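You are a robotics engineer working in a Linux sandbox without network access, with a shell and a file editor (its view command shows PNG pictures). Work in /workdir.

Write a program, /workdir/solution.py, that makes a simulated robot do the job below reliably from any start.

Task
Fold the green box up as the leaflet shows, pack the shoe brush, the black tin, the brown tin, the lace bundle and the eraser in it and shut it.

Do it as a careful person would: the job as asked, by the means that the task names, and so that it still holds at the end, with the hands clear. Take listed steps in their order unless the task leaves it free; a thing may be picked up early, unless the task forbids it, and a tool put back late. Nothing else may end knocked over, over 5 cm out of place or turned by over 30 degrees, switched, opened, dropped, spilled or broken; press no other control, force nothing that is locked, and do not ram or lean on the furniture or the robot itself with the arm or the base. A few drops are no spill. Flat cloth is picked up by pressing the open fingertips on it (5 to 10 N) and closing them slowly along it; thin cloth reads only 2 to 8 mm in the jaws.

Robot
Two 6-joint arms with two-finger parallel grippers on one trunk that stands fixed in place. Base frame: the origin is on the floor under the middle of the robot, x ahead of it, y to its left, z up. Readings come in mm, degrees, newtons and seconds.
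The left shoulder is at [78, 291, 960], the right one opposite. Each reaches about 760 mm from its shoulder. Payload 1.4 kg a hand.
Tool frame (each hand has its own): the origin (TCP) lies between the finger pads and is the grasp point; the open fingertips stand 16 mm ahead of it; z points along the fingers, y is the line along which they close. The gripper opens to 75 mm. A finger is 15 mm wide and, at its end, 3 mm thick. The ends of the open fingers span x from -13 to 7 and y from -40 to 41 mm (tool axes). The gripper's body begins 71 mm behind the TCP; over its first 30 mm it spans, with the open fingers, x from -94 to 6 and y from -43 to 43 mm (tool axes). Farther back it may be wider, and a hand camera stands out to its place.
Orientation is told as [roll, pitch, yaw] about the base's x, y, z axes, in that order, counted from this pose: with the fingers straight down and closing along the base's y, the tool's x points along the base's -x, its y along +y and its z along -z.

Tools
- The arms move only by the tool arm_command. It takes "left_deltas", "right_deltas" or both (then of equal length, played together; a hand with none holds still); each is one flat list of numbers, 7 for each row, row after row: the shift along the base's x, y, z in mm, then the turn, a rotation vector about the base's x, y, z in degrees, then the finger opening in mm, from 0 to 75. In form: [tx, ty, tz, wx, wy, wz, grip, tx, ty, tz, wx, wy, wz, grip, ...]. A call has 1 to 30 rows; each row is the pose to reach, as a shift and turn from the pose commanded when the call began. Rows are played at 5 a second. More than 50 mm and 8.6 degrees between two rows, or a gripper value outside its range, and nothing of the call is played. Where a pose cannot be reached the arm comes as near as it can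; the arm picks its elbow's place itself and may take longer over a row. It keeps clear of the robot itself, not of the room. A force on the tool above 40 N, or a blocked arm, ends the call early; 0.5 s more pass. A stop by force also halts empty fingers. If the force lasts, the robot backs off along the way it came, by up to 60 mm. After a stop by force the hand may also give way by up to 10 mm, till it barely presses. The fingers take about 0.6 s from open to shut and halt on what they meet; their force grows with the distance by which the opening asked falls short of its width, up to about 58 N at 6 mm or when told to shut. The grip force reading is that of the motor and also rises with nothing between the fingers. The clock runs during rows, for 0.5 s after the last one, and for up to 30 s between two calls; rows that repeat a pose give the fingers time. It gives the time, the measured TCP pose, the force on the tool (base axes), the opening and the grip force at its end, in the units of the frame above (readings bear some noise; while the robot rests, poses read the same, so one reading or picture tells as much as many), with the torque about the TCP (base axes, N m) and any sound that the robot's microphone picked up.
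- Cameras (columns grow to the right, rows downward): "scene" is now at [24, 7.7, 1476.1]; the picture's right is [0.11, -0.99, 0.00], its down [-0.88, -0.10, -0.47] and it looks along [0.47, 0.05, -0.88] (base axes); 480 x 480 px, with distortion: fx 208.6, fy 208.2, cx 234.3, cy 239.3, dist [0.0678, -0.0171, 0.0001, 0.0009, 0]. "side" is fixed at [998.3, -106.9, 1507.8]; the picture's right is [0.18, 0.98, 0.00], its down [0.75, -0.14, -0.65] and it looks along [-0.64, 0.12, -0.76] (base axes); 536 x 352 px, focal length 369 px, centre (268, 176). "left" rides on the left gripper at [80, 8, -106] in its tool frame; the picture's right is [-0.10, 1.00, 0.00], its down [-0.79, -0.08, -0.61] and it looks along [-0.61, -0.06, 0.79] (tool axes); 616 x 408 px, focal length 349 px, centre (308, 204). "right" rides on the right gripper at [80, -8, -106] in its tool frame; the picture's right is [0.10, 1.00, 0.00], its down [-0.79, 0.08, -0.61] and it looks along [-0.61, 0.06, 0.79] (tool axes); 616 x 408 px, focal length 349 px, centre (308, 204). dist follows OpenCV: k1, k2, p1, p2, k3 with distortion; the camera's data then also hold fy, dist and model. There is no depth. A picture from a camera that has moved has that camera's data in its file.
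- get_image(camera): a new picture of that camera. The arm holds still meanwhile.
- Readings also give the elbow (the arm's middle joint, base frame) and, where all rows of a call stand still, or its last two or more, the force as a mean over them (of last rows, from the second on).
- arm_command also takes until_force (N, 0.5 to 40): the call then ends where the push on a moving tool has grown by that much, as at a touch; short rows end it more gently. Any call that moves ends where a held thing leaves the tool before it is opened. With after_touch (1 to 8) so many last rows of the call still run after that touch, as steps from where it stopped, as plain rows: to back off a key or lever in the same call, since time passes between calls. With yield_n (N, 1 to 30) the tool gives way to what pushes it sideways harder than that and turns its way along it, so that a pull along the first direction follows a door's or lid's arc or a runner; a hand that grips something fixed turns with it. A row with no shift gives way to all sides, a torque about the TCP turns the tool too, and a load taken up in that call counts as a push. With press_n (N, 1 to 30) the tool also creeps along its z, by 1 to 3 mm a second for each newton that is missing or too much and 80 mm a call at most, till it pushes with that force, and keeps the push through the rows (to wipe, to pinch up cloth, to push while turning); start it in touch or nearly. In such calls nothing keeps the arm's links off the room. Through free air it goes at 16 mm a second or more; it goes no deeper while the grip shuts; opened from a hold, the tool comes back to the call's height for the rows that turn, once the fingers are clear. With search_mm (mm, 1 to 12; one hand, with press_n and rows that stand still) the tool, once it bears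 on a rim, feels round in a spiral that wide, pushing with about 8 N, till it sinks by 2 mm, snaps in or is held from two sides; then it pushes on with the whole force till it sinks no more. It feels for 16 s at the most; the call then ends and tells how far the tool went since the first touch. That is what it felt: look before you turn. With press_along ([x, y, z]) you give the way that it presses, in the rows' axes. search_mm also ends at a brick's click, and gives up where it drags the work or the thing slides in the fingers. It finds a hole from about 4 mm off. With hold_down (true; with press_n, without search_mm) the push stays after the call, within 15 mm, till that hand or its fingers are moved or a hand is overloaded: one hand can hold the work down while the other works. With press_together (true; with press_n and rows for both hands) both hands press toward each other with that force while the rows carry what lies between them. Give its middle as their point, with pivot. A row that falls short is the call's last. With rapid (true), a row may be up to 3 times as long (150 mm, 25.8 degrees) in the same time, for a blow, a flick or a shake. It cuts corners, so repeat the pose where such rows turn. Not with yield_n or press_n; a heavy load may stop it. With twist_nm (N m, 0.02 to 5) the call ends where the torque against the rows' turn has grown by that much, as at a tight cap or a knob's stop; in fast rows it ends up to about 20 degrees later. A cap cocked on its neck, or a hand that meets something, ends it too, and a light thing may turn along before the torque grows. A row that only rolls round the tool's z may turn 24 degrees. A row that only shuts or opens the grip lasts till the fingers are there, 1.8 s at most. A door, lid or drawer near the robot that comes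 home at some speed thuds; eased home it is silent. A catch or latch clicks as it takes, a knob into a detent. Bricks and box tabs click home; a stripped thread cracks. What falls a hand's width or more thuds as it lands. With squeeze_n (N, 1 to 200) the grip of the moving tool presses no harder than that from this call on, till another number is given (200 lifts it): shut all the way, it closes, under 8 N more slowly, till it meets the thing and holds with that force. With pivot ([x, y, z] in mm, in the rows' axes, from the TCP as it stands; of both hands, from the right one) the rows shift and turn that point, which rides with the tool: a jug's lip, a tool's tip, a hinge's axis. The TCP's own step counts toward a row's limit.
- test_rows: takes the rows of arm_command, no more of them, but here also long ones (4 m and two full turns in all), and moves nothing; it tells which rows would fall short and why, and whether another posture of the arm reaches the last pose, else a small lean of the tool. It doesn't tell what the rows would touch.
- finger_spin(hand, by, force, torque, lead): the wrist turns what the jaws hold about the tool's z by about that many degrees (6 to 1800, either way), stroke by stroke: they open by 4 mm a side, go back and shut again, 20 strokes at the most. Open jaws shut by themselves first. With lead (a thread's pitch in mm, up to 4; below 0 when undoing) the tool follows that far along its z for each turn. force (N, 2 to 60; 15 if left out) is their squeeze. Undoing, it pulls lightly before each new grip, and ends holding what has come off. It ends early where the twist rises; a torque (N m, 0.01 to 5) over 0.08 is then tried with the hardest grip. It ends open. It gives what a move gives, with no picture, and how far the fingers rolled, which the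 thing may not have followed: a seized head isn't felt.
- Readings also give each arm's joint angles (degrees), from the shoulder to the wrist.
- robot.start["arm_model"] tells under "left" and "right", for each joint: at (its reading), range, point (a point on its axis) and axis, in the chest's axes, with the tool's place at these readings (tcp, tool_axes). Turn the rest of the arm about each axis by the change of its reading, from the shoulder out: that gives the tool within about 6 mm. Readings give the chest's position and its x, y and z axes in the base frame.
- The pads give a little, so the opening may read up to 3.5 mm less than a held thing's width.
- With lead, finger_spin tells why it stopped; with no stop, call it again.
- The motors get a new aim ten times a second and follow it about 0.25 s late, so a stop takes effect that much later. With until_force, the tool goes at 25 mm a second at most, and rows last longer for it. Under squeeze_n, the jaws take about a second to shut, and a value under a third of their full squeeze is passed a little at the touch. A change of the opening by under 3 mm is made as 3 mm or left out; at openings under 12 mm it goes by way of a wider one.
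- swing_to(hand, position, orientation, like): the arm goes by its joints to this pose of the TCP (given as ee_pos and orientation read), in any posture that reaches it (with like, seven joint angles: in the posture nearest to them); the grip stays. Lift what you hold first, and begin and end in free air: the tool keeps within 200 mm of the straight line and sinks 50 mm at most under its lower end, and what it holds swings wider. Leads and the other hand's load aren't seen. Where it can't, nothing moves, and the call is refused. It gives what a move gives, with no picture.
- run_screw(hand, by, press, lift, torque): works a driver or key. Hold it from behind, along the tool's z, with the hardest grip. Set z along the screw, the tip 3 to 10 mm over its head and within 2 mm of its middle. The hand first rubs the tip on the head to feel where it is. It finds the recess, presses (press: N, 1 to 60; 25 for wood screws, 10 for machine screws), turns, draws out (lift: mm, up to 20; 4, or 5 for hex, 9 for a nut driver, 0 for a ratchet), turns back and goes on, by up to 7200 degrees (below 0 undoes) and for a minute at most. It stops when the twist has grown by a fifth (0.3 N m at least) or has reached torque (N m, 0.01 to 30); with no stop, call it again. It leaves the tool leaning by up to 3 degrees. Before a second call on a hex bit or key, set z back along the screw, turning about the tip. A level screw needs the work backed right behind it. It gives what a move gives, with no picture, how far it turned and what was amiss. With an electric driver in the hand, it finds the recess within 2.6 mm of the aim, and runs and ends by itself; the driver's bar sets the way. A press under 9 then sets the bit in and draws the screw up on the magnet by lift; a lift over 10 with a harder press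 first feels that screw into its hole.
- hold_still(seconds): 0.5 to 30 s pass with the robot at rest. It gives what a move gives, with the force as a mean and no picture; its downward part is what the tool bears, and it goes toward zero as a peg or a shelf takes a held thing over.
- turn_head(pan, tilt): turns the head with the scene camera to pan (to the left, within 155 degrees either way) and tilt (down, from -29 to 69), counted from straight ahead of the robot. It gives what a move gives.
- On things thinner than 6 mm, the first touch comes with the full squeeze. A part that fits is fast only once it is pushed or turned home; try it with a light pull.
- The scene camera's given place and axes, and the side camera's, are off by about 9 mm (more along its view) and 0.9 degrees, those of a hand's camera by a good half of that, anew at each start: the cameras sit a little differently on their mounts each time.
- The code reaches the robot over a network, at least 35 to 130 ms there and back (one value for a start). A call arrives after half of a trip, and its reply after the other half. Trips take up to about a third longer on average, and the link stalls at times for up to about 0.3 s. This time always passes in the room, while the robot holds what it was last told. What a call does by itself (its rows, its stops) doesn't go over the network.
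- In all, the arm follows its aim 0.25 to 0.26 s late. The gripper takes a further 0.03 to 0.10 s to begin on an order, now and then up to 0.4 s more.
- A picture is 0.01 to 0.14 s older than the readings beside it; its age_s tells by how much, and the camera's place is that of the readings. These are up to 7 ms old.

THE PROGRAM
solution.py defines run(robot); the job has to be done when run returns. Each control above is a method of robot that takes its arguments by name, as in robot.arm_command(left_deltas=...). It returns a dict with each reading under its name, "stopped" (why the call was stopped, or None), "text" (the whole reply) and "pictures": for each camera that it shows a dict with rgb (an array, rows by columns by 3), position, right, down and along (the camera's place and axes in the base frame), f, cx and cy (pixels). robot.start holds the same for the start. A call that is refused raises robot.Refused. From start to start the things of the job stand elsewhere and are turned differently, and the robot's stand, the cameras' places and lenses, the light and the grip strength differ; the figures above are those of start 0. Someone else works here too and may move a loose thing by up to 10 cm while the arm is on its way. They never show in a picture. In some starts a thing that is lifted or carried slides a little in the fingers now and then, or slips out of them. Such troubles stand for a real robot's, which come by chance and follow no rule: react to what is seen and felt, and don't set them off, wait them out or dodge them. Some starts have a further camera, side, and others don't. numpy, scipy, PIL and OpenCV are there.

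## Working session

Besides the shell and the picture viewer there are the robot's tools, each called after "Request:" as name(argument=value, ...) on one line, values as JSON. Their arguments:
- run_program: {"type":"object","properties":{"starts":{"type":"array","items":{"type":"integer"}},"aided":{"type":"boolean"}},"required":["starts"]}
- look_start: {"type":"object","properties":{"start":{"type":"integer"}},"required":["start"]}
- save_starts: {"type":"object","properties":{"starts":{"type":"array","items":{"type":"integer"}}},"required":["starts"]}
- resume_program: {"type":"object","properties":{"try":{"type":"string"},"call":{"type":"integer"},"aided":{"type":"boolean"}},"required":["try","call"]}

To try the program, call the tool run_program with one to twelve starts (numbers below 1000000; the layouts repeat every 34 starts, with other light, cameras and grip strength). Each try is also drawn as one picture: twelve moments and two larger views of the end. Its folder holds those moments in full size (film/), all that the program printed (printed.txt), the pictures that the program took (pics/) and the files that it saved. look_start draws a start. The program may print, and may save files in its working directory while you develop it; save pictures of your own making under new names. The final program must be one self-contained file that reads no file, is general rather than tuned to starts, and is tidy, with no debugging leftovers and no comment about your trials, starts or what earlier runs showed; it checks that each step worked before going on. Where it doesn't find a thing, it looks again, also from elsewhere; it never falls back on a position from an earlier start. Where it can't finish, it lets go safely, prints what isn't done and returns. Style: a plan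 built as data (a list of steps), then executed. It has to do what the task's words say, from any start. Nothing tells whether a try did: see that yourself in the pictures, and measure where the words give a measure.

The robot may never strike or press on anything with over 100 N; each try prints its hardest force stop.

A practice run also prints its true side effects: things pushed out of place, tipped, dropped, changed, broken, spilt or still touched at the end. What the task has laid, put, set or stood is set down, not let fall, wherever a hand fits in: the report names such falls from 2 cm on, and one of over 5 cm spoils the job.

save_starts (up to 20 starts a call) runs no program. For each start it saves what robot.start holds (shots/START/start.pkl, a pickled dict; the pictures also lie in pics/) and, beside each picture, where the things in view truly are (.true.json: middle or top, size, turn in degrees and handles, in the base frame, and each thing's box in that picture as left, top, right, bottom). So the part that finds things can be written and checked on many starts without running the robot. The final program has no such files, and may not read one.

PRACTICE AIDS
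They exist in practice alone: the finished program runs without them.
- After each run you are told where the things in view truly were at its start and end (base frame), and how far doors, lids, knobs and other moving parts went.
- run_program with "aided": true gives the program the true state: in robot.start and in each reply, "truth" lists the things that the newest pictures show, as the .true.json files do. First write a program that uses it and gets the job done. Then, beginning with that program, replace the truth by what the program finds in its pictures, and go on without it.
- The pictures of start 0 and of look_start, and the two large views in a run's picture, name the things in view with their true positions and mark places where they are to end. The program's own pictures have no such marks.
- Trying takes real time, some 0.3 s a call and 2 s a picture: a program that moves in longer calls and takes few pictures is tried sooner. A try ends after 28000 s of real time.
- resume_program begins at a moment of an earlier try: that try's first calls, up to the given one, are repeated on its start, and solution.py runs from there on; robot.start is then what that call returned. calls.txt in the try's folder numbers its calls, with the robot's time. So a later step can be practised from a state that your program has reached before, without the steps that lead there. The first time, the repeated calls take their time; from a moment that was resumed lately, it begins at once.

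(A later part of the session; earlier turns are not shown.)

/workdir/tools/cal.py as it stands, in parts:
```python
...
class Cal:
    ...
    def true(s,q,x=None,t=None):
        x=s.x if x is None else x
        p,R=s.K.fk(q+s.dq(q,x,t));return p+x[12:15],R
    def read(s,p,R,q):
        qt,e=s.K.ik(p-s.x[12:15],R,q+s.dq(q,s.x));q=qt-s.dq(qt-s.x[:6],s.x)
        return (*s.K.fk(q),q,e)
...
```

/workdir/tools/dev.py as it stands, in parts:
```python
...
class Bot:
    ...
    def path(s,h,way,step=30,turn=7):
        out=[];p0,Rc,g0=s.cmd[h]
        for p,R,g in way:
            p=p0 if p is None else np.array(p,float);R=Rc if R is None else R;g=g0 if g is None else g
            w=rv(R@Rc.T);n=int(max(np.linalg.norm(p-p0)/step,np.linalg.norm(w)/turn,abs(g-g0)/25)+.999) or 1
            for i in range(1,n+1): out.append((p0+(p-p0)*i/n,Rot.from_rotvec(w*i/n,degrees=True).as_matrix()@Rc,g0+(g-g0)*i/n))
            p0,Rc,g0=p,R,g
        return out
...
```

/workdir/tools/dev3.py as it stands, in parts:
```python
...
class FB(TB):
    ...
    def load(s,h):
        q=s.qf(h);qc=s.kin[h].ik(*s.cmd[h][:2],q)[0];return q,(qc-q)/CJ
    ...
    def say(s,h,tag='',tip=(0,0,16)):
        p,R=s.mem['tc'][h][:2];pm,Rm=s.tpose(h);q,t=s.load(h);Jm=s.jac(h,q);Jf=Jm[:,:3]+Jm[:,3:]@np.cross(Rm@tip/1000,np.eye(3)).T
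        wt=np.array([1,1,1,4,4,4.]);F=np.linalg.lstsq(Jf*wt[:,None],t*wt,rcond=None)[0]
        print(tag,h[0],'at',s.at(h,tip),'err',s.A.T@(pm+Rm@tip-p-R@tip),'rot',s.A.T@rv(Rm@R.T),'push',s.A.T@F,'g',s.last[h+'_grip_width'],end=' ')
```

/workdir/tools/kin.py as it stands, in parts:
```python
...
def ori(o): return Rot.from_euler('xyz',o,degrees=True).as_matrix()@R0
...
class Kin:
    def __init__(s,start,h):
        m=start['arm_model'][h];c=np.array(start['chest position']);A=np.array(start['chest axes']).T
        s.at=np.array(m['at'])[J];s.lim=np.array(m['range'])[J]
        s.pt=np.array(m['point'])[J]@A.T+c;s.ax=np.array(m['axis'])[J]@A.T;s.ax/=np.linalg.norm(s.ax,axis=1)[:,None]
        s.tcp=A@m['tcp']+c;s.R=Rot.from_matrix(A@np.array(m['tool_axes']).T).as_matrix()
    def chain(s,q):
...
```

```bash
mkdir -p /workdir/src; cd /workdir; cat > src/a_geometry.py <<'E'
import itertools

import cv2
import numpy as np
from scipy.ndimage import map_coordinates
from scipy.optimize import least_squares
from scipy.spatial.transform import Rotation

# Lengths are in mm, angles in degrees, forces in N and moments in N m.
X, Y, Z = np.eye(3)
TABLE = 740.0


class Trouble(Exception):
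    """A step cannot be done as things stand."""


def sin(a):
    return np.sin(np.radians(a))


def cos(a):
    return np.cos(np.radians(a))


def atan2(y, x):
    return np.degrees(np.arctan2(y, x))


def wrap(a):
    return (a + 180) % 360 - 180


def norm(v):
    return np.linalg.norm(v, axis=-1)


def unit(v):
    v = np.asarray(v, float)
    return v / np.maximum(norm(v), 1e-9)[..., None]


def dot(a, b):
    return (a * b).sum(-1)


def rot(w):
    """Rotation matrices of rotation vectors."""
    return Rotation.from_rotvec(np.array(w, float), degrees=True).as_matrix()


def rotvec(R):
    return Rotation.from_matrix(R).as_rotvec(degrees=True)


def apply(R, v):
    return (R @ np.asarray(v, float)[..., None])[..., 0]


def spread(a, b, step):
    """From a to b, both included, in steps of at most this size."""
    return np.linspace(a, b, int(np.ceil(abs(b - a) / step)) + 1)


def attitude(fingers, camera):
    """The tool's axes with the fingers pointing one way and the camera's side turned toward another."""
    z = unit(fingers)
    x = unit(camera - z * dot(z, np.asarray(camera, float))[..., None])
    return np.stack([x, np.cross(z, x), z], -1)


def leaning(lean, toward, roll):
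    """Fingers down with the camera's side at azimuth roll, then tipped to point toward an azimuth."""
    return rot(lean * np.array([sin(toward), -cos(toward), 0])) @ attitude(-Z, np.array([cos(roll), sin(roll), 0]))
E
cat > src/b_arm.py <<'E'
# ---------------------------------------------------------------- the arms

SOFTNESS = np.array([.716, .716, .716, 5.2, 5.2, 5.2])   # a joint's give, degrees per N m
FLEX = np.array([.05, .05, .03, .3, .3, .1])             # give that the motors do not read
PLAY = np.array([0, 0, 0, .15, .15, .3])
TIP = np.array([0, 0, 16.])
# Balls that cover the hand (x, y, z, radius); a finger's y counts from its pad.
FINGER_BALLS = np.array([[0, 1, 11, 6], [-3, 2, 0, 9], [-4, 4, -15, 11], [-23, 3, -15, 10], [-6, 8, -35, 14],
                         [-36, 6, -35, 15], [-6, 13, -55, 16], [-40, 13, -55, 16], [-76, 13, -55, 18]], float)
BODY_BALLS = np.array([[-12, 26, -68, 20], [-12, -26, -68, 20], [-66, 26, -68, 20], [-66, -26, -68, 20],
                       [-44, 0, -95, 33], [-44, 0, -130, 33], [-44, 0, -168, 35],
                       [88, 0, -114, 22], [52, 0, -114, 13], [20, 0, -114, 13]], float)
RADII = np.r_[np.repeat(FINGER_BALLS[:, 3], 2), BODY_BALLS[:, 3], 37, 46, 38, 38, 38, 38, 50, 40, 40, 40]


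class Arm:
    """Kinematics of one arm in the angles azimuth, shoulder, elbow, wrist pitch, wrist swing and roll.

    The motors' readings differ from the true angles; `errors` holds the joints' offsets (0:6), the shift of
    the arm's foot (6:9), of its camera (9:12), the camera's turn (12:15), and extra flex and play (15:27).
    """

    def __init__(self, name, start):
        model, used = start["arm_model"][name], [0, 1, 3, 4, 5, 6]
        origin, axes = np.array(start["chest position"]), np.array(start["chest axes"])
        point, axis = np.array(model["point"])[used] @ axes + origin, np.array(model["axis"])[used] @ axes
        tcp, R = model["tcp"] @ axes + origin, rot(rotvec((model["tool_axes"] @ axes).T))
        wrist = point[5] + R[:, 2] * dot(point[4] - point[5], R[:, 2])
        self.name = name
        self.foot = np.r_[point[0, :2], point[1, 2]]
        self.lengths = norm(np.diff([self.foot, *point[1:4], wrist], axis=0))
        self.wrist = (wrist - tcp) @ R
        now = self.angles(tcp, R)
        sign = np.sign(dot(self.chain(now)[3], axis))[:, None]
        spans = np.array(model["range"])[used] - np.array(model["at"])[used, None]
        self.low, self.high = np.sort(now[:, None] + sign * spans).T
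        self.errors = np.zeros(27)

    def chain(self, a):
        """The tool's place and axes, and a point and the axis of each joint."""
        o = np.zeros_like(a[..., 0])
        out, across = np.stack([cos(a[..., 0]), sin(a[..., 0]), o], -1), np.stack([-sin(a[..., 0]), cos(a[..., 0]), o], -1)
        points, pitch = [self.foot + 0 * out, self.foot + self.lengths[0] * out], o
        for i in (1, 2, 3):
            pitch = pitch + a[..., i]
            link = cos(pitch)[..., None] * out - sin(pitch)[..., None] * Z
            points.append(points[-1] + self.lengths[i] * link)
        swing = sin(pitch)[..., None] * out + cos(pitch)[..., None] * Z
        z = cos(a[..., 4:5]) * link + sin(a[..., 4:5]) * across
        side = cos(a[..., 4:5]) * across - sin(a[..., 4:5]) * link
        c, s = cos(a[..., 5:]), sin(a[..., 5:])
        R = np.stack([s * side - c * swing, c * side + s * swing, z], -1)
        return (points[4] - R @ self.wrist, R, np.stack(points + points[-1:], -2),
                np.stack([Z + 0 * out, across, across, across, swing, z], -2))

    def angles(self, p, R):
        """The angles for a pose of the tool, NaN where it is too far."""
        w, z = p + R @ self.wrist - self.foot, R[..., 2]
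        azimuth = atan2(w[..., 1], w[..., 0])
        o = np.zeros_like(azimuth)
        out, across = np.stack([cos(azimuth), sin(azimuth), o], -1), np.stack([-sin(azimuth), cos(azimuth), o], -1)
        swing, pitch = np.degrees(np.arcsin(np.clip(dot(z, across), -1, 1))), atan2(-z[..., 2], dot(z, out))
        offset, upper, fore, link = self.lengths
        r, down = dot(w, out) - offset - link * cos(pitch), -w[..., 2] - link * sin(pitch)
        bend = (r * r + down * down - upper ** 2 - fore ** 2) / (2 * upper * fore)
        elbow = np.degrees(np.arccos(np.where(abs(bend) < 1, bend, np.nan)))
        shoulder = atan2(down, r) - atan2(fore * sin(elbow), upper + fore * cos(elbow))
        along = cos(pitch)[..., None] * out - sin(pitch)[..., None] * Z
        side = cos(swing)[..., None] * across - sin(swing)[..., None] * along
        roll = atan2(dot(R[..., 1], np.cross(along, across)), dot(R[..., 1], side))
        return np.stack([azimuth, shoulder, elbow, wrap(pitch - shoulder - elbow), swing, roll], -1)

    def torques(self, a, wrench):
        """The joint torques with which the tool exerts a force and a moment about the TCP."""
        p, _, points, axes = self.chain(a)
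        return dot(axes, np.cross((p[..., None, :] - points) / 1000, wrench[..., None, :3]) + wrench[..., None, 3:])

    def weight(self, a):
        """The torques of the arm's own weight."""
        p, R, points, axes = self.chain(a)
        masses = [(1.5, 1, points[..., 1:3, :].mean(-2)), (1., 2, points[..., 2:4, :].mean(-2)),
                  (.9, 3, points[..., 4, :]), (.7, 5, p + R @ np.array([-40, 0, -100.]))]
        return sum(dot(axes, np.cross(c[..., None, :] - points, -.0098 * m * Z)) * (np.arange(6) <= last)
                   for m, last, c in masses)

    def misreading(self, a, errors=None, weight=None):
        """The true angles less those that are read."""
        e, t = self.errors if errors is None else errors, self.weight(a) if weight is None else weight
        return e[:6] + (FLEX + e[15:21]) * t + (PLAY + e[21:]) * np.tanh(10 * t)

    def solve(self, p, R):
        """The true angles that truly put the tool there."""
        return self.angles(p - self.errors[6:9], R)

    def pose(self, a):
        p, R = self.chain(a)[:2]
        return p + self.errors[6:9], R

    def aim(self, a, torques=0):
        """The angles to command for true angles while the joints push with these torques."""
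        return a - self.misreading(a) + (SOFTNESS + FLEX) * torques

    def room(self, a):
        """Degrees left to the nearest end of a joint, or to the stretched elbow."""
        left = np.minimum(np.minimum(a - self.low, self.high - a).min(-1), a[..., 2] - 15)
        return np.nan_to_num(left, nan=-99)

    def balls(self, a, grip):
        """The middles of the balls that cover the hand and the arm; RADII go with them."""
        p, R, points, axes = self.chain(a)
        grip = np.broadcast_to(grip, a.shape[:-1])[..., None, None]
        sides = np.tile([[1, 1, 1], [1, -1, 1]], (len(FINGER_BALLS), 1))
        fingers = (np.repeat(FINGER_BALLS[:, :3], 2, 0) + grip / 2 * Y) * sides
        local = np.concatenate([fingers, BODY_BALLS[:, :3] + 0 * grip], -2)
        shoulder, elbow, fore, wrist = (points[..., i, :] for i in (1, 2, 3, 4))
        links = [wrist + 45 * axes[..., 4, :], fore, *(fore + (elbow - fore) * t for t in (.2, .4, .6, .8, 1)),
                 *(elbow + (shoulder - elbow) * t for t in (.25, .5, .75))]
        return np.concatenate([p[..., None, :] + local @ np.swapaxes(R, -1, -2), np.stack(links, -2)], -2) + self.errors[6:9]
E
python3 - <<'E'
import sys,pickle,glob;sys.path.insert(0,'tools')
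exec(open('src/a_geometry.py').read()+open('src/b_arm.py').read())
import kin
np.set_printoptions(precision=2,suppress=True,linewidth=200)
for s in(0,12):
  st=pickle.load(open(f'shots/{s}/start.pkl','rb'));cal=pickle.load(open(f'cal{s}.pkl','rb'))
  for h in('left','right'):
    A=Arm(h,st);K=kin.Kin(st,h);print(h,A.foot,A.lengths,A.wrist,A.low,A.high)
    E=[];D=[]
    for f in sorted(glob.glob(f'runs/006_start{s}/p*.pkl')):
        r=pickle.load(open(f,'rb'))
        if r['cam']!=h: continue
        p,R=np.array(r[h+'_ee_pos']),kin.ori(r[h+'_orientation']);a=A.angles(p,R);q=np.array(r[h+'_joint angles'])[kin.J]
        E.append(np.r_[a+q,a-q]);pp,RR=A.chain(a)[:2];assert abs(pp-p).max()<1e-6 and abs(RR-R).max()<1e-6
        D.append(A.angles(*r['cmd'][h][:2])-a)
    print(np.std(E,0));print(np.array(D).T);print(cal[h].x)
E
```

```text
left [ 59.68 300.12 960.1 ] [ 20.04 264.02 252.17  74.  ] [ -44.01   -0.01 -166.24] [-172.97 -178.    -11.76  -74.25  -87.99 -118.  ] [148.03  28.   161.24 101.75  88.01 118.  ]
[  0.04  29.72  42.25  42.06  29.66   0.05  28.74   0.07   0.04   0.06   0.04 102.19]
[[ 0.38  0.2  -0.21  0.56 -0.27 -0.05  0.48  0.13 -0.36 -0.23  0.01  0.38  0.37  0.21]
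 [ 0.66  0.5   0.06  0.75  0.3   0.34 -0.06  0.53  0.35 -0.59  0.31  0.39 -0.58 -0.03]
 [-1.04  0.01 -0.18 -0.25  0.6  -0.05  0.1  -0.42 -0.61  0.52 -0.32 -0.73  0.72  0.55]
 [ 0.2   0.14  0.22 -0.05 -0.86 -0.29  0.48  0.3   0.54 -0.3   0.17  0.48  0.17 -0.52]
 [ 0.21 -0.6   0.32 -0.21  0.42  0.12 -0.59 -0.13  0.52 -0.23 -0.33 -0.37  0.06 -0.09]
 [ 0.6   0.45 -0.32  1.02 -0.32  0.19  0.36  0.32 -0.63  0.42  0.14 -0.05  0.61 -0.27]]
[ 1.16 -0.52 -0.03 -2.63  2.42 -0.23 -6.17 -0.55  1.12  0.07 -0.15 -0.5  -9.    0.44  1.92  0.   -0.01 -0.    0.07 -0.05  0.    0.   -0.   -0.   -0.01 -0.09  0.03]
right [  59.92 -299.88  960.1 ] [ 20.   263.98 252.26  74.08] [ -43.96   -0.01 -166.22] [-147.97 -178.    -11.77  -74.22  -88.   -118.  ] [173.03  28.   161.23 101.78  88.   118.  ]
[19.86 28.03 47.51 37.99  0.04 96.7   0.04  0.07  0.12  0.11 34.53  0.03]
[[-0.07  0.06  0.22 -0.08  0.22 -0.24 -0.36  0.23 -0.23  0.34 -0.21  0.33]
 [ 0.43  0.39 -0.51  0.68 -0.94 -0.61 -0.13  0.72 -0.06  0.52 -0.78 -0.3 ]
 [-0.36 -0.5   0.61 -0.75  1.04  0.61  0.46 -1.05 -0.28 -0.36  0.58  0.02]
 [ 0.41 -0.22 -0.63  0.32 -0.77 -0.53 -0.23 -0.21  0.64  0.15 -0.46 -0.07]
 [ 0.14 -0.23 -0.43  0.37 -0.56  0.29  0.46 -0.26  0.4   0.06  0.37 -0.28]
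 [-0.26 -0.32  0.25  0.17 -0.33  0.09  0.37  0.23 -0.38 -0.05  0.15 -0.35]]
[-0.88 -0.28  0.28  0.96 -0.67 -2.18  3.25 -0.5   2.49  0.08 -0.39 -0.05  1.62  3.14  1.37 -0.   -0.    0.    0.01 -0.03 -0.    0.   -0.    0.    0.   -0.01 -0.01]
left [ 60.  299.9 960. ] [ 20.03 264.02 252.29  74.01] [ -43.99    0.02 -166.24] [-173.01 -178.01  -11.74  -74.24  -87.99 -118.  ] [147.99  27.99 161.26 101.76  88.01 118.  ]
[ 0.03 25.49 41.68 42.71 28.56  0.03 23.43  0.05  0.05  0.06  0.05 98.55]
[[ 0.13 -0.12  0.23 -0.18 -0.18  0.25  0.09 -0.14  0.1   0.23 -0.34  0.14 -0.09 -0.12]
 [ 0.28  0.57  0.51 -0.04  0.63  0.18  0.6  -0.59  0.47  0.4  -0.68 -0.26 -0.62  0.26]
 [-0.15 -0.67  0.13  0.4  -0.68  0.18 -0.49  0.42 -0.36 -0.79  0.71  0.06  0.52  0.03]
 [-0.25  0.6  -0.15 -1.06  0.4  -0.21  0.37 -0.49  0.16  0.53 -0.71 -0.18 -0.4  -0.39]
 [-0.32  0.21 -0.28  0.08  0.3  -0.55 -0.1   0.15 -0.12 -0.09  0.29 -0.33  0.04 -0.46]
 [ 0.32 -0.12  0.3   0.19  0.4   0.37  0.06  0.4  -0.3  -0.34  0.23 -0.15  0.43  0.38]]
[-0.29 -1.31  0.69  4.    0.75 -0.65  4.64 -0.96  4.8   0.36 -0.04 -0.16 20.78 -2.71 -2.78 -0.    0.02  0.    0.08 -0.04  0.    0.   -0.    0.   -0.05 -0.1   0.05]
right [  60.  -300.1  960. ] [ 20.03 264.02 252.31  74.02] [ -44.07   -0.05 -166.29] [-148.   -178.01  -11.74  -74.25  -88.   -118.  ] [173.    27.99 161.26 101.75  88.   118.  ]
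[ 25.12  32.84  59.18  56.8    0.03 119.04   0.03   0.04   0.06   0.06  34.88   0.05]
[[-0.09  0.03 -0.19 -0.18 -0.14  0.22 -0.15  0.15  0.07 -0.16 -0.22 -0.2 ]
 [-0.08  0.58  1.66 -0.57 -0.15 -0.11 -0.43 -0.52  0.07  0.09 -0.1   0.67]
 [-0.   -0.31 -2.86  0.44  0.1   0.42  0.41  0.52  0.29 -0.39  0.34  0.06]
 [-0.04 -0.36  1.43 -0.32  0.16 -0.82 -0.49 -0.67 -0.43  0.11  0.05 -0.38]
 [ 0.06 -0.25  0.38  0.1   0.45 -0.45  0.22  0.09 -0.26  0.29  0.13  0.45]
 [-0.19 -0.06  0.15  0.07 -0.07 -0.38  0.34 -0.31 -0.31 -0.25  0.01  0.23]]
[-0.37 -0.87  0.42 -0.26 -0.98 -1.77  0.42  0.18  1.47 -0.42  0.11 -0.66  1.93  0.85  0.65  0.    0.01 -0.    0.12 -0.04 -0.    0.   -0.    0.    0.08 -0.03 -0.  ]
```

```bash
cd /workdir; cat > src/c_box.py <<'E'
# ---------------------------------------------------------------- the box

CARD = 3.0


def rectangle(u, v0, v1):
    return [(-u, v0), (u, v0), (u, v1), (-u, v1)]


def blank():
    """Each panel of the flat blank: its parent, the way out from its crease, the crease's distance, its outline.

    u runs from the base's middle to the right side, v to the lid.
    """
    tabs = [(-95.5, -203.3), (-73, -203.3), (-72, -206.3), (-41, -206.3), (-40, -203.3)]
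    panels = {
        "base": (None, X, 0, rectangle(101.5, -91.5, 91.5)),
        "front": ("base", -Y, 91.5, rectangle(101.5, -144.5, -91.5)),
        "top": ("front", -Y, 144.5, [(-98.3, -151.5), (98.3, -151.5), (101.5, -144.5), (-101.5, -144.5)]),
        "inner": ("top", -Y, 151.5, tabs + [(-u, v) for u, v in tabs[::-1]] + [(98.3, -151.5), (-98.3, -151.5)]),
        "back": ("base", Y, 91.5, rectangle(101.5, 91.5, 144.5)),
        "lid": ("back", Y, 144.5, rectangle(97, 144.5, 317.5)),
        "tuck": ("lid", Y, 317.5, [(-92, 317.5), (92, 317.5), (80, 362), (-80, 362)]),
    }
    ear = np.array([(104.5, 88), (152.3, 88), (152.3, 129), (143, 148), (104.5, 148)])
    wing = np.array([(97, 150), (106, 152.5), (113, 157), (124, 169), (132, 181.5), (141.7, 200), (141.7, 293.5),
                     (97, 310.5)])
    for side, s in (("left", -1), ("right", 1)):
        panels[side] = ("base", s * X, 101.5, np.array([(101.5, -88), (154.4, -88), (154.4, 88), (101.5, 88)]) * [s, 1])
        panels[side + " front ear"] = (side, -Y, 88, ear * [s, -1])
        panels[side + " back ear"] = (side, Y, 88, ear * [s, 1])
        panels[side + " wing"] = ("lid", s * X, 97, wing * [s, 1])
    return {name: (*p[:3], np.c_[p[3], np.zeros(len(p[3]))]) for name, p in panels.items()}


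PANELS = blank()


class Box:
    """Where the box stands and how far each crease is folded."""

    def __init__(self, x, y, yaw, folds=()):
        self.x, self.y, self.yaw = x, y, yaw
        self.folds = {**dict.fromkeys(PANELS, 0.), **dict(folds)}
        self.R, self.origin = rot(yaw * Z), np.array([x, y, TABLE])
        self.frames = {None: (self.R, self.origin + CARD / 2 * Z)}
        for name, (parent, out, distance, _) in PANELS.items():
            R, t = self.frames[parent]
            turned = R @ rot(np.cross(out, Z) * self.folds[name])
            self.frames[name] = turned, t + (R - turned) @ out * distance

    def folded(self, folds):
        return Box(self.x, self.y, self.yaw, {**self.folds, **folds})

    def place(self, point):
        """A point given in u, v and the height over the table."""
        return self.origin + apply(self.R, point)

    def on(self, name, point):
        """Where a point of the flat blank is now; its third value counts inward from the card's middle."""
        R, t = self.frames[name]
        return t + apply(R, point)

    def blocks(self, without=()):
        """The panels as obstacles."""
        spans = {name: (p[3].min(0), p[3].max(0)) for name, p in PANELS.items() if name not in without}
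        return [(self.on(name, (a + b) / 2), self.frames[name][0], (b - a + CARD * Z) / 2) for name, (a, b) in spans.items()]
E
cat > src/d_motion.py <<'E'
# ---------------------------------------------------------------- moving

BEAM = (np.array([42, 0, 847.]), np.eye(3), np.array([122, 440, 48.]))   # the robot's own cross beam
TABLETOP = (np.array([400, 0, TABLE - 500]), np.eye(3), np.array([900, 900, 500.]))
FINGERS = np.arange(len(RADII)) < 2 * len(FINGER_BALLS)


def gaps(balls, blocks):
    """The distance from each ball to the nearest block."""
    middles, axes, halves = (np.array(part) for part in zip(*blocks))
    local = (balls @ np.concatenate(axes, 1)).reshape(*balls.shape[:-1], -1, 3) - np.einsum("bi,bij->bj", middles, axes)
    return norm(np.maximum(abs(local) - halves, 0)).min(-1) - RADII


def between(balls, others):
    """The distance from each pose of one arm to the nearest of the other arm's poses."""
    b = others.reshape(-1, 3)
    d = np.sqrt(np.maximum(dot(balls, balls)[..., None] + dot(b, b) - 2 * balls @ b.T, 0))
    return ((d - np.resize(RADII, len(b))).min(-1) - RADII).min(-1)


def way(p, R, grip, force=(0, 0, 0), tip=TIP, moment=(0, 0, 0)):
    """A waypoint: the tool's point tip is at p and exerts a force and a moment there."""
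    lever = R @ tip
    return p - lever, R, grip, np.r_[force, moment + np.cross(lever / 1000, force)]


class Hand(Arm):
    """An arm with what it was last told and what it last read."""

    def __init__(self, name, start):
        super().__init__(name, start)
        self.friction = np.array([.2, .5, .5, .45, .35, .3])   # how far a joint stays behind its command
        self.grip, self.wrench, self.heading = start[name + "_grip_width"], np.zeros(6), np.zeros(6)
        self.note(start)
        self.let_be()

    def note(self, reply):
        R = Rotation.from_euler("xyz", reply[self.name + "_orientation"], degrees=True).as_matrix() * [-1, 1, -1]
        self.read = self.angles(np.array(reply[self.name + "_ee_pos"]), R)
        self.opening = reply[self.name + "_grip_width"]

    def let_be(self):
        """Take the pose that is read as the one commanded."""
        self.command, self.wrench, self.heading = self.read, np.zeros(6), np.zeros(6)
        self.target = self.actual()

    def actual(self):
        """The true angles now."""
        load = self.command - self.read
        load = (load - np.clip(load, -self.friction, self.friction)) / SOFTNESS
        return self.read + self.misreading(self.read) - FLEX * load

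    def at(self, tip=TIP):
        p, R = self.pose(self.actual())
        return p + R @ tip

    def line(self, waypoints, step=30, turn=6.):
        """The rows (angles, opening, wrench) that lead straight through the waypoints."""
        rows, (p0, R0), grip0, wrench0 = [], self.pose(self.target), self.grip, self.wrench
        for p, R, grip, wrench in waypoints:
            w = rotvec(R @ R0.T)
            n = int(max(norm(p - p0) / step, norm(w) / turn, norm((wrench - wrench0)[:3]) / 3.1) + 1)
            t = np.arange(1, n + 1)[:, None] / n
            rows += zip(self.solve(p0 + (p - p0) * t, rot(w * t) @ R0), grip0 + (grip - grip0) * t[:, 0],
                        wrench0 + (wrench - wrench0) * t)
            p0, R0, grip0, wrench0 = p, R, grip, wrench
        if min(self.room(row[0]) for row in rows) < -1:
            raise Trouble(f"the {self.name} hand cannot reach that")
        return rows

    def commands(self, rows):
        """The angles to command for these rows, with the joints' give and friction allowed for."""
        out = []
        for a, self.grip, self.wrench in rows:
            self.heading = np.clip(self.heading + (a - self.target) / .15, -1, 1)
            self.target = a
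            aim = self.aim(a, self.torques(a, self.wrench)) + self.friction * self.heading
            out.append(np.r_[np.clip(aim, self.low + .3, self.high - .3), self.grip])
        return out


class Body:
    """Both arms, and the way to the robot."""

    def __init__(self, robot):
        self.robot, self.reply = robot, robot.start
        self.hands = self.left, self.right = Hand("left", robot.start), Hand("right", robot.start)
        self.furniture = [BEAM]

    def other(self, hand):
        return self.right if hand is self.left else self.left

    def play(self, tracks, **options):
        """Play rows for one hand or both."""
        count = max(map(len, tracks.values()))
        commands = {h: np.array([np.r_[h.command, h.grip]] + h.commands(rows + rows[-1:] * (count - len(rows))))
                    for h, rows in tracks.items()}
        times = [0.]
        poses = [h.chain(c[:, :6])[:2] for h, c in commands.items()]
        sizes = np.max([np.maximum(norm(np.diff(p, axis=0)) / 46, norm(rotvec(R[1:] @ R[:-1].swapaxes(1, 2))) / 8)
                        for p, R in poses], 0)
        for i, size in enumerate(sizes):
            times += list(i + np.linspace(0, 1, int(size) + 2)[1:])
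        commands = {h: np.stack([np.interp(times, range(len(c)), column) for column in c.T], 1) for h, c in commands.items()}
        for first in range(0, len(times) - 1, 30):
            deltas = {}
            for hand, c in commands.items():
                c = c[first:first + 31]
                p, R = hand.chain(c[:, :6])[:2]
                deltas[hand.name + "_deltas"] = np.c_[p - p[0], rotvec(R @ R[0].T), np.clip(c[:, 6], 0, 75)][1:].ravel().tolist()
                hand.command = c[-1, :6]
            self.reply = self.robot.arm_command(**deltas, **options)
            for hand in self.hands:
                hand.note(self.reply)
            short = [line for line in self.reply["text"].split("\n") if "out of reach" in line]
            if self.reply["stopped"] or short:
                for hand in tracks:
                    hand.let_be()
                raise Trouble(f"a move was cut short: {self.reply['stopped'] or short[0]}")

    def move(self, ways, step=30, turn=6., rest=1, **options):
        """Move one hand or both straight through their waypoints."""
        tracks = {hand: hand.line(waypoints, step, turn) for hand, waypoints in ways.items()}
        self.play({hand: rows + rows[-1:] * rest for hand, rows in tracks.items()}, **options)

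    def clearance(self, hand, a, grip, blocks, others=None):
        """How far an arm in these postures stays from the furniture, the table, the blocks and the other arm."""
        balls = hand.balls(a, grip)
        free = gaps(balls, self.furniture + [TABLETOP] + blocks).min(-1)
        return free if others is None else np.minimum(free, between(balls, others) - 10)

    def travel(self, hand, goal, grip, blocks):
        """Go through free air to a posture, by the shortest of many detours that keeps clear of everything."""
        other, start = self.other(hand), hand.target
        others, width = other.balls(other.actual(), other.opening), max(grip, hand.opening)
        weights = np.array([1, 1, 1, .8, .7, .6])

        def raised(a, height):
            p, R = hand.pose(a)
            return hand.solve(p + height * Z, R)

        def through(stops):
            legs = [np.linspace(a, b, int(abs((b - a) * weights).max() / 3) + 2)[1:] for a, b in zip(stops, stops[1:])]
            return np.concatenate(legs)

        random = np.random.default_rng(0)
        ends = self.clearance(hand, np.array([start, goal]), width, blocks, others)
        routes = [[start, goal]] + [[start, raised(start, a), raised(goal, b), goal]
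                                    for a, b in itertools.product((0, 40, 90, 160, 240), repeat=2)]
        detours = (start + goal) / 2 + random.normal(size=(120, 6)) * [35, 25, 25, 20, 20, 20] - [0, 15, 0, 0, 0, 0]
        routes += [[start, raised(start, random.uniform(0, 120)), a, raised(goal, random.uniform(0, 120)), goal] for a in detours]
        routes = [np.array(r) for r in routes if hand.room(np.array(r)[1:]).min() > 0]
        best, best_margin = None, -8
        for route in sorted(routes, key=lambda r: abs(np.diff(r, axis=0) * weights).max(1).sum()):
            path = through(route)
            gone = np.arange(1, len(path) + 1)
            wanted = np.minimum(np.minimum(ends[0] + 3 * gone - 4, ends[1] + 3 * gone[::-1] - 4), 30)
            margin = (self.clearance(hand, path, width, blocks, others) - wanted).min()
            if margin > best_margin:
                best, best_margin = path, margin
            if margin >= 0:
                break
        if best is None:
            raise Trouble(f"no clear way for the {hand.name} hand")
        path = list(best[:-1][1::2]) + [goal, goal]
        self.play({hand: [(a, grip, np.zeros(6)) for a in path]})
E
cat > tools/dv.py <<'E'
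"""development shell: loads src/*, adds truth helpers and resume state"""
import sys,os,glob,pickle
sys.path.insert(0,'/workdir/tools')
for _f in sorted(glob.glob('/workdir/src/*.py')): exec(compile(open(_f).read(),_f,'exec'),globals())
np.set_printoptions(precision=1,suppress=True,linewidth=200)
TN={'left side':'left','right side':'right','front wall':'front','wall top':'top','inner wall':'inner','back wall':'back','left lid wing':'left wing','right lid wing':'right wing','lid tuck':'tuck','tuck flap':'tuck','tuck':'tuck'}
def oldcal(body,n):
    cal=pickle.load(open(f'/workdir/cal{n}.pkl','rb'))
    for h in body.hands:
        c=cal[h.name];sg=np.sign(dot(h.chain(h.angles(c.K.tcp,c.K.R))[3],c.K.ax))
        h.errors=np.r_[c.x[:6]*sg,c.x[12:15],c.x[6:12],c.x[15:]];h.let_be()
def key(r): return np.r_[r['left_ee_pos'],r['right_ee_pos'],r['time_s']]
class Dev(Body):
    def __init__(s,robot,n=None):
        s.robot=robot;s.reply=robot.start;s.n=0
        if robot.start['time_s']>.01:
            F=glob.glob('/workdir/states/n_*.pkl');e=[abs(np.array(os.path.basename(f)[2:-4].split('_'),float)-key(s.reply)).sum() for f in F]
            s.__dict__.update(pickle.load(open(F[int(np.argmin(e))],'rb')));print('resumed',round(min(e),1))
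            for h in s.hands: h.note(robot.start)
        else:
            Body.__init__(s,robot);oldcal(s,n);s.box=Box(0,0,45);s.truth(robot.start)
            if n==12: s.furniture.append(slab((677,77,740),(410,372,740),(810,160,1003)))
    def save(s):
        d={k:v for k,v in s.__dict__.items() if k not in('robot','reply','n')}
        pickle.dump(d,open('/workdir/states/n_'+'_'.join(f'{x:.1f}' for x in key(s.reply))+'.pkl','wb'))
    def play(s,*a,**k):
        try: Body.play(s,*a,**k)
        finally:
            odd=[l for l in s.reply['text'].split('\n') if not l.startswith(('time_s','left_','right_','chest','head','left joints','right joints'))]
            if odd: print('   !!',odd)
            s.save()
    def truth(s,r):
        t=r['truth'];t=t['things'] if isinstance(t,dict) else t;s.T={x['name']:x for x in t};b=s.box;f={}
        for n,x in s.T.items():
            if n.startswith('green box ') and 'now' in x: f[TN.get(n[10:],n[10:])]=x['now']
        g=s.T.get('green box');s.tilt=g and (g.get('tilt'),g['centre'][2])
        s.box=Box(*g['centre'][:2],g['yaw'] if abs(wrap(g['yaw']-b.yaw))<100 else g['yaw']+180,{**b.folds,**f}) if g else b.folded(f);s.seen=f
    def see(s,tag='',cam='side',show=None):
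        r=s.robot.get_image(camera=cam);s.truth(r);s.n+=1;b=s.box
        pickle.dump(dict(pic=r['pictures'][cam],cam=cam,tag=tag,truth=s.T,hands=s.hands,box=b,furniture=s.furniture),open(f'p{s.n:03d}.pkl','wb'));s.save()
        print(f'#{s.n}',tag,b.x,b.y,b.yaw,s.tilt,' '.join(f"{n}={v:.1f}" for n,v in s.seen.items() if (n in show if show else abs(v)>.5)))
    def say(s,h,tag='',tip=TIP):
        p,R=h.pose(h.target);a=h.actual();pm,Rm=h.pose(a);A=s.box.R
        t=(h.command-h.read-h.friction*h.heading)/SOFTNESS;Jf=np.array([h.torques(a,np.r_[e,np.cross(Rm@tip/1000,e)]) for e in np.eye(3)]).T;w=np.array([1,1,1,4,4,4.])
        F=np.linalg.lstsq(Jf*w[:,None],t*w,rcond=None)[0]
        print(tag,h.name[0],'at',(pm+Rm@tip-s.box.origin)@A,'err',(pm+Rm@tip-p-R@tip)@A,'rot',rotvec(Rm@R.T)@A,'push',F@A,'g',h.opening,end=' ')
def slab(o,a,b,t=6):
    o,a,b=(np.array(v,float) for v in(o,a,b));e1=unit(a-o);v=b-o-e1*dot(b-o,e1);e2=unit(v)
    return (a+o+v)/2,np.stack([e1,e2,np.cross(e1,e2)],1),np.array([norm(a-o)/2,norm(v)/2,t])
E
python3 -c "
import json,glob
s=set()
for f in glob.glob('shots/*/pics/*.true.json'):
    t=json.load(open(f));t=t['things'] if isinstance(t,dict) else t
    s|={x['name'] for x in t}
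print(s)"
```

```text
{'eraser', 'green box front wall', 'yellow right-foot shoe last', 'green box left side', 'green box lid', 'brown tin', 'green box inside', 'green box', 'green box left lid wing', 'green box inner wall', 'goods board', 'green box right side', 'black tin', 'yellow left-foot shoe last', 'green box left front ear', 'green box left back ear', 'green box wall top', 'box leaflet', 'green box right back ear', 'green box right front ear', 'green box back wall', 'lace bundle', 'shoe brush'}
```

```bash
cd /workdir; cat > src/f_folding.py <<'E'
# ---------------------------------------------------------------- folding with two hands

SPRING_BACK = 15.0    # degrees by which a crease springs back
STIFF = .00135        # the moment that folds a crease, per mm of its length


def rim():
    """Points along the edges of one finger whose pad lies at y = 0."""
    edges = [[(6.5, 2.3, 16), (6.5, 6, -2), (6.5, 13, -25), (6.5, 25, -52)], [(6.5, 0, 16), (6.5, 0, -52)],
             [(-6, 2.3, 16), (-64, 6, -42), (-94, 25, -52)], [(-6, 0, 16), (-64, 0, -42), (-94, 0, -52)]]
    return np.concatenate([np.linspace(a, b, int(norm(np.subtract(b, a)) / 1.5)) for e in edges for a, b in zip(e, e[1:])])


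RIM = rim()


def fingers(grip):
    return np.r_[RIM + grip / 2 * Y, (RIM + grip / 2 * Y) * [1, -1, 1]]


def lowest(R, points):
    """The middle of those points of the tool that would touch a table first."""
    height = points @ R[2]
    return points[height < height.min() + .3].mean(0)


def crease(box, name):
    """A point on a panel's crease, the axis about which it folds, and the moment that folds it."""
    _, out, distance, outline = PANELS[name]
    axis = np.cross(out, Z)
    return box.on(name, out * distance), box.frames[name][0] @ axis, STIFF * np.ptp(outline @ axis)


def folding_force(box, name, point):
    """The least force at a point that folds a crease."""
    origin, axis, moment = crease(box, name)
    sweep = np.cross(axis, point - origin)
    return 1000 * moment * sweep / dot(sweep, sweep)


def within(box, name, points):
    """Which points lie in a panel's card."""
    R, t = box.frames[name]
    local, outline = (points - t) @ R, PANELS[name][3]
    return ((local >= outline.min(0) - CARD / 2 * Z) & (local <= outline.max(0) + CARD / 2 * Z)).all(-1)


def meeting(box, name, p, R, points, heading):
    """The tip comes toward p along a heading: its place when the panel is touched, and the tool's touching point."""
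    stops = p + np.arange(-45, 20, .4)[:, None] * heading
    hits = within(box, name, stops[:, None] + (points - TIP) @ R.T)
    first = hits.any(1).argmax()
    if not hits[first].any():
        raise Trouble(f"the fingers would miss the {name}")
    return stops[first], points[hits[first]].mean(0)


class Move:
    """One way to do a stroke: waypoints for a hand, the box at each of them, and the panels that it may touch."""

    def __init__(self, ways, boxes, touches, **details):
        self.ways, self.boxes, self.touches = ways, boxes, touches
        self.__dict__.update(details)


class Folder:
    """Chooses which hand works and how the other one holds the box down, and brings both there."""

    def postures(self, hand, ways):
        p, R, grip, wrench = (np.array(part) for part in zip(*ways))
        a = hand.solve(p, R)
        return a, hand.aim(a, hand.torques(a, wrench)), grip

    def rate(self, hand, move):
        """How much room a move leaves, in mm, and the balls that it sweeps."""
        a, aim, grip = self.postures(hand, move.ways)
        room = min(hand.room(a).min(), hand.room(aim).min())
        if room < 1 or abs(np.diff(a, axis=0)).max() > 100:
            return -99, None
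        balls, aimed = hand.balls(a, grip), hand.balls(aim, grip) - hand.errors[6:9]
        free = min(gaps(balls, self.furniture).min() - 5, gaps(aimed, [BEAM]).min() + 5, 3 * room)
        for b, box in zip(balls, move.boxes):
            free = min(free, gaps(b, box.blocks() + [TABLETOP])[~FINGERS].min() + 5,
                       gaps(b, box.blocks(move.touches))[FINGERS].min() + 12)
        return free, np.r_[balls, aimed]

    def holds(self, hand, spots, force, boxes):
        """The ways to press on one of these spots with shut fingers: room, balls and waypoints of each."""
        turns = [leaning(lean, toward, roll) for lean in (0, 15, 28, 40) for toward in range(0, 360, 30 if lean else 360)
                 for roll in range(0, 360, 30)]
        shut = fingers(0)
        R = np.array(turns * len(spots))
        tips = np.array([lowest(t, shut) for t in turns] * len(spots))
        spot = np.repeat(spots, len(turns), 0)
        a = hand.solve(spot - apply(R, tips), R)
        keep = hand.room(a) > 3
        a, R, tips, spot = a[keep], R[keep], tips[keep], spot[keep]
        aim = hand.aim(a, hand.torques(a, np.c_[np.tile(force, (len(a), 1)), np.cross(apply(R, tips) / 1000, force)]))
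        balls, aimed = hand.balls(a, 0.), hand.balls(aim, 0.) - hand.errors[6:9]
        raised = [b for box in boxes for b in box.blocks() if b[0][2] > TABLE + 4] + [BEAM]
        free = np.min([gaps(balls, self.furniture).min(-1) - 5, gaps(aimed, [BEAM]).min(-1) + 5, 3 * hand.room(a),
                       3 * hand.room(aim), gaps(balls, raised).min(-1) + 5, gaps(balls, [TABLETOP])[:, ~FINGERS].min(-1),
                       3 * hand.room(hand.solve(spot + 30 * Z - apply(R, tips), R))], 0)
        keep = free > 3
        return free[keep], balls[keep], list(zip(spot[keep], R[keep], tips[keep])), a[keep]

    def choose(self, moves, spots=None, force=None):
        """The best hand and move, and with spots the other hand's hold."""
        rated = [(*self.rate(hand, move), hand, move) for move in moves for hand in self.hands]
        best, known = (3, None), {}
        for free, swept, hand, move in sorted(rated, key=lambda r: -min(r[0], 30) + getattr(r[3], "cost", 0))[:16]:
            score, hold = min(free, 30), None
            cost = getattr(move, "cost", 0)
            if score - cost <= best[0] or free < 3:
                continue
            if spots is not None:
                other = self.other(hand)
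                if other not in known:
                    known[other] = self.holds(other, spots, force, move.boxes[::3] + move.boxes[-1:])
                room, balls, holds, a = known[other]
                if not len(room):
                    continue
                apart = np.concatenate([between(part, swept[::2]) for part in np.array_split(balls, len(balls) // 200 + 1)])
                scores = np.minimum(np.minimum(room, apart - 10), score) - .01 * abs(a - other.target).max(1)
                score, hold = scores.max(), holds[scores.argmax()]
            if score - cost > best[0]:
                best = score - cost, hand, move, hold
        if best[1] is None:
            raise Trouble("the hands find no room to work")
        print("   plan", round(best[0], 1), best[1].name, getattr(best[2], "note", ""))
        return best[1:]

    def park(self, hand):
        side = 1 if hand is self.left else -1
        self.travel(hand, np.array([side * 15, -100, 95, 85, 0, 0.]), hand.grip, self.box.blocks())

    def reach(self, hand, waypoint):
        """Go through free air to a waypoint; the other hand makes way where it has to."""
        goal = hand.solve(*waypoint[:2])
        try:
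            self.travel(hand, goal, waypoint[2], self.box.blocks())
        except Trouble:
            if self.other(hand).wrench.any():
                raise
            self.park(self.other(hand))
            self.travel(hand, goal, waypoint[2], self.box.blocks())

    def begin(self, moves, spots=None, force=None):
        """Choose a move, bring its hand to the first waypoint and press the box down with the other hand."""
        hand, move, hold = self.choose(moves, spots, force)
        self.reach(hand, move.ways[0])
        if hold:
            other, (spot, R, tip) = self.other(hand), hold
            self.travel(other, other.solve(*way(spot + 30 * Z, R, 0, tip=tip)[:2]), 0, self.box.blocks())
            self.move({other: [way(spot + 5 * Z, R, 0, tip=tip)]}, step=12)
            self.move({other: [way(spot, R, 0, -3 * Z, tip), way(spot, R, 0, force, tip)]}, step=3)
            self.hold = other, hold
        return hand, move

    def unhold(self):
        hand, (spot, R, tip) = self.hold
        self.move({hand: [way(spot, R, 0, tip=tip), way(spot + 30 * Z, R, 0, tip=tip)]}, step=12)
E
cat > solution.py <<'E'
exec(open('/workdir/tools/dv.py').read(),globals())
class D(Dev,Folder): pass
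def side_move(box,name,v,flip,slant,lean=8):
    s=PANELS[name][1][0];out=box.R@(s*X);along=box.R@Y;g=50
    R=rot(slant*out)@attitude(-Z*cos(lean)-out*sin(lean),flip*along)
    side=np.sign(dot(R[:,1],out));pad=(RIM+g/2*Y)*[1,side,1];tip=lowest(R,pad)*[1,0,1]+[0,side*g/2,0]
    ways=[];boxes=[]
    def add(b,p,F=(0,0,0),t=tip): ways.append(way(p,R,g,F,t));boxes.append(b)
    edge=lambda b:b.on(name,(s*154.4,v,-1.5))
    add(box,edge(box)+9*out+35*Z);add(box,edge(box)+9*out+8*Z);add(box,edge(box)+7*out,-3*Z);add(box,edge(box),-10*out-3*Z)
    for th,k in((0,0),(8,.55),(16,1),(26,1),(36,1),(44,1),(36,.45),(29,0)):
        b=box.folded({name:th});add(b,edge(b),-10*b.frames[name][0]@(s*X)+k*folding_force(b,name,edge(b)))
    add(b,edge(b));add(b,edge(b)+12*out);n1=len(ways)
    for th in(15,30,40,50,60,70,80,90,97,105):
        b=box.folded({name:th});p,t=meeting(b,name,edge(b)-Z*min(14,edge(b)[2]-TABLE-2),R,pad,-out);c=p+R@(t-TIP)
        F=folding_force(b,name,c)-np.interp(th,[30,70],[5,0])*b.frames[name][0]@(s*X)
        if th==15: add(b,edge(box.folded({name:29}))+12*out-14*Z)
        else: add(b,c,F*(th>30),t)
    add(b,c+15*out,t=t);add(b,c+25*out+40*Z,t=t)
    return Move(ways,boxes,[name,'base',name+' front ear',name+' back ear'],n1=n1,cost=abs(slant)*.2+abs(v)*.02,note=(v,flip,slant),tip=tip)
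def run(robot):
    B=D(robot,12);name='right';s=1
    B.see()
    moves=[side_move(B.box,name,v,f,sl) for v in(-50,0,50) for f in(1,-1) for sl in(0,20,-20)]
    h,m=B.begin(moves,B.box.place([(-s*u,v,3) for u in(0,30) for v in(-40,40)]),-16*Z+3*s*B.box.R@X)
    B.say(B.other(h));B.see('held')
    B.move({h:m.ways[1:4]},step=8);B.say(h,'in',m.tip);B.see('',h.name,[name])
    for i in range(4,len(m.ways)):
        B.move({h:[m.ways[i]]},step=4);B.say(h,i,m.tip);B.see(m.boxes[i].folds[name],h.name,[name])
        if i==9 and B.box.folds[name]<20: return
    B.see();robot.hold_still(seconds=5);B.see()
E
cat > tools/fake.py <<'E'
"""dry run of solution.py against an ideal robot: python3 tools/fake.py START"""
import sys,pickle,json,glob,os,time,numpy as np
from scipy.spatial.transform import Rotation as Rot
class Fake:
    class Refused(Exception): pass
    def __init__(s,n):
        s.start=pickle.load(open(f'/workdir/shots/{n}/start.pkl','rb'));T={}
        for f in glob.glob(f'/workdir/shots/{n}/pics/*.true.json'):
            t=json.load(open(f));t=t['things'] if isinstance(t,dict) else t;T.update({x['name']:x for x in t})
        s.start['truth']=list(T.values());s.st=dict(s.start,text='',stopped=None);s.rows=0
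    def arm_command(s,**k):
        s.st=dict(s.st)
        for h in('left','right'):
            if h+'_deltas' in k:
                d=np.array(k[h+'_deltas']).reshape(-1,7);assert len(d)<=30;s.rows+=len(d)
                assert np.linalg.norm(np.diff(np.r_[[[0,0,0]],d[:,:3]],axis=0),axis=1).max()<50
                s.st[h+'_ee_pos']=list(s.st[h+'_ee_pos']+d[-1,:3]);s.st[h+'_grip_width']=d[-1,6]
                s.st[h+'_orientation']=list((Rot.from_rotvec(d[-1,3:6],degrees=True)*Rot.from_euler('xyz',s.st[h+'_orientation'],degrees=True)).as_euler('xyz',degrees=True))
        s.st['time_s']=-1.;return s.st
    def get_image(s,camera): return dict(pictures={camera:s.start['pictures'][camera]},truth=s.start['truth'])
    def hold_still(s,seconds): return s.st
if __name__=='__main__':
    os.makedirs('/tmp/f',exist_ok=True);os.chdir('/tmp/f');g={'__name__':'sol'};exec(open('/workdir/solution.py').read(),g);g['Dev'].save=lambda s:0
    r=Fake(int(sys.argv[1]));t=time.time();g['run'](r);print('rows',r.rows,'cpu',time.time()-t)
E
python3 tools/fake.py 12
```

```text
Traceback (most recent call last):
  File "/workdir/tools/fake.py", line 24, in <module>
    r=Fake(int(sys.argv[1]));t=time.time();g['run'](r);print('rows',r.rows,'cpu',time.time()-t)
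                                           ~~~~~~~~^^^
  File "<string>", line 23, in run
  File "<string>", line 40, in see
_pickle.PicklingError: Can't pickle <class 'sol.Hand'>: import of module 'sol' failed
```

```bash
cd /workdir; sed -i "1s|.*|import sys;sys.path.insert(0,'/workdir/tools')\nfrom dv import *|" solution.py; python3 tools/fake.py 12
```

```text
#1  339.0 81.0 39.0 (0, 741.0) Traceback (most recent call last):
  File "/workdir/tools/fake.py", line 24, in <module>
    r=Fake(int(sys.argv[1]));t=time.time();g['run'](r);print('rows',r.rows,'cpu',time.time()-t)
                                           ~~~~~~~~^^^
  File "<string>", line 25, in run
  File "<string>", line 16, in side_move
  File "/workdir/src/f_folding.py", line 54, in meeting
    raise Trouble(f"the fingers would miss the {name}")
dv.Trouble: the fingers would miss the right
```

```bash
cd /workdir; python3 - <<'E'
s=open('src/f_folding.py').read()
a=s.index('def meeting');b=s.index('class Move')
s=s[:a]+'''def meeting(box, name, p, R, points, heading):
    """The fingertip comes toward p along a heading: where it first touches the panel, and with which of its points."""
    reach = (points - points[points[:, 2] > 15.9].mean(0)) @ R.T
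    stops = p + np.arange(-45, 20, .4)[:, None] * heading
    hits = within(box, name, stops[:, None] + reach)
    first = hits.any(1).argmax()
    if not hits[first].any():
        raise Trouble(f"the fingers would miss the {name}")
    return stops[first] + reach[hits[first]].mean(0), points[hits[first]].mean(0)


'''+s[b:]
open('src/f_folding.py','w').write(s)
s=open('solution.py').read()
s=s.replace("p,t=meeting(b,name,edge(b)-Z*min(14,edge(b)[2]-TABLE-2),R,pad,-out);c=p+R@(t-TIP)","c,t=meeting(b,name,edge(b)-Z*min(14,edge(b)[2]-TABLE-2),R,pad,-out)")
open('solution.py','w').write(s)
E
python3 tools/fake.py 12
```

```text
#1  339.0 81.0 39.0 (0, 741.0) 
   plan 28.3 left (-50, 1, 0)
   !! ['']
   !! ['']
   !! ['']
   !! ['']
 r at [-78.1  21.7 -46.6] err [-50.9 -23.7 -52.8] rot [-4.7  9.9 -0.4] push [-0.4 -0.6  2.7] g 0.0 #2 held 339.0 81.0 39.0 (0, 741.0) 
   !! ['']
in l at [ 85.7 -35.7  -8.7] err [-68.7  14.3  -8.7] rot [ 4.1 12.4  0.7] push [ 0.3  0.4 -0.4] g 50.0 #3  339.0 81.0 39.0 (0, 741.0) right=0.0
   !! ['']
4 l at [ 87.8 -38.1  -0.3] err [-66.6  11.9  -0.3] rot [ 3.7 11.8  0.7] push [ 0.3  0.4 -0.4] g 50.0 #4 0 339.0 81.0 39.0 (0, 741.0) right=0.0
   !! ['']
5 l at [ 88.  -40.4  14.1] err [-66.1   9.6   6.8] rot [ 3.6 11.8  0.7] push [ 0.2  0.4 -2. ] g 50.0 #5 8 339.0 81.0 39.0 (0, 741.0) right=0.0
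   !! ['']
6 l at [ 83.9 -40.4  23.5] err [-68.9   9.6   8.8] rot [ 3.6 12.2  0.8] push [ 0.2  0.5 -2. ] g 50.0 #6 16 339.0 81.0 39.0 (0, 741.0) right=0.0
   !! ['']
7 l at [ 78.  -36.5  25.7] err [-71.7  13.5   2.4] rot [ 4.4 12.9  0.8] push [ 0.3  0.2 -1.4] g 50.0 #7 26 339.0 81.0 39.0 (0, 741.0) right=0.0
   !! ['']
8 l at [ 73.1 -33.5  27.4] err [-72.1  16.5  -3.9] rot [ 4.9 13.1  0.8] push [ 0.5 -0.1 -0.8] g 50.0 #8 36 339.0 81.0 39.0 (0, 741.0) right=0.0
   !! ['']
9 l at [ 70.6 -33.4  29.2] err [-69.9  16.6  -8. ] rot [ 4.9 12.8  0.7] push [ 0.5 -0.1 -0.8] g 50.0 #9 44 339.0 81.0 39.0 (0, 741.0) right=0.0
rows 69 cpu 1.6953527927398682
```

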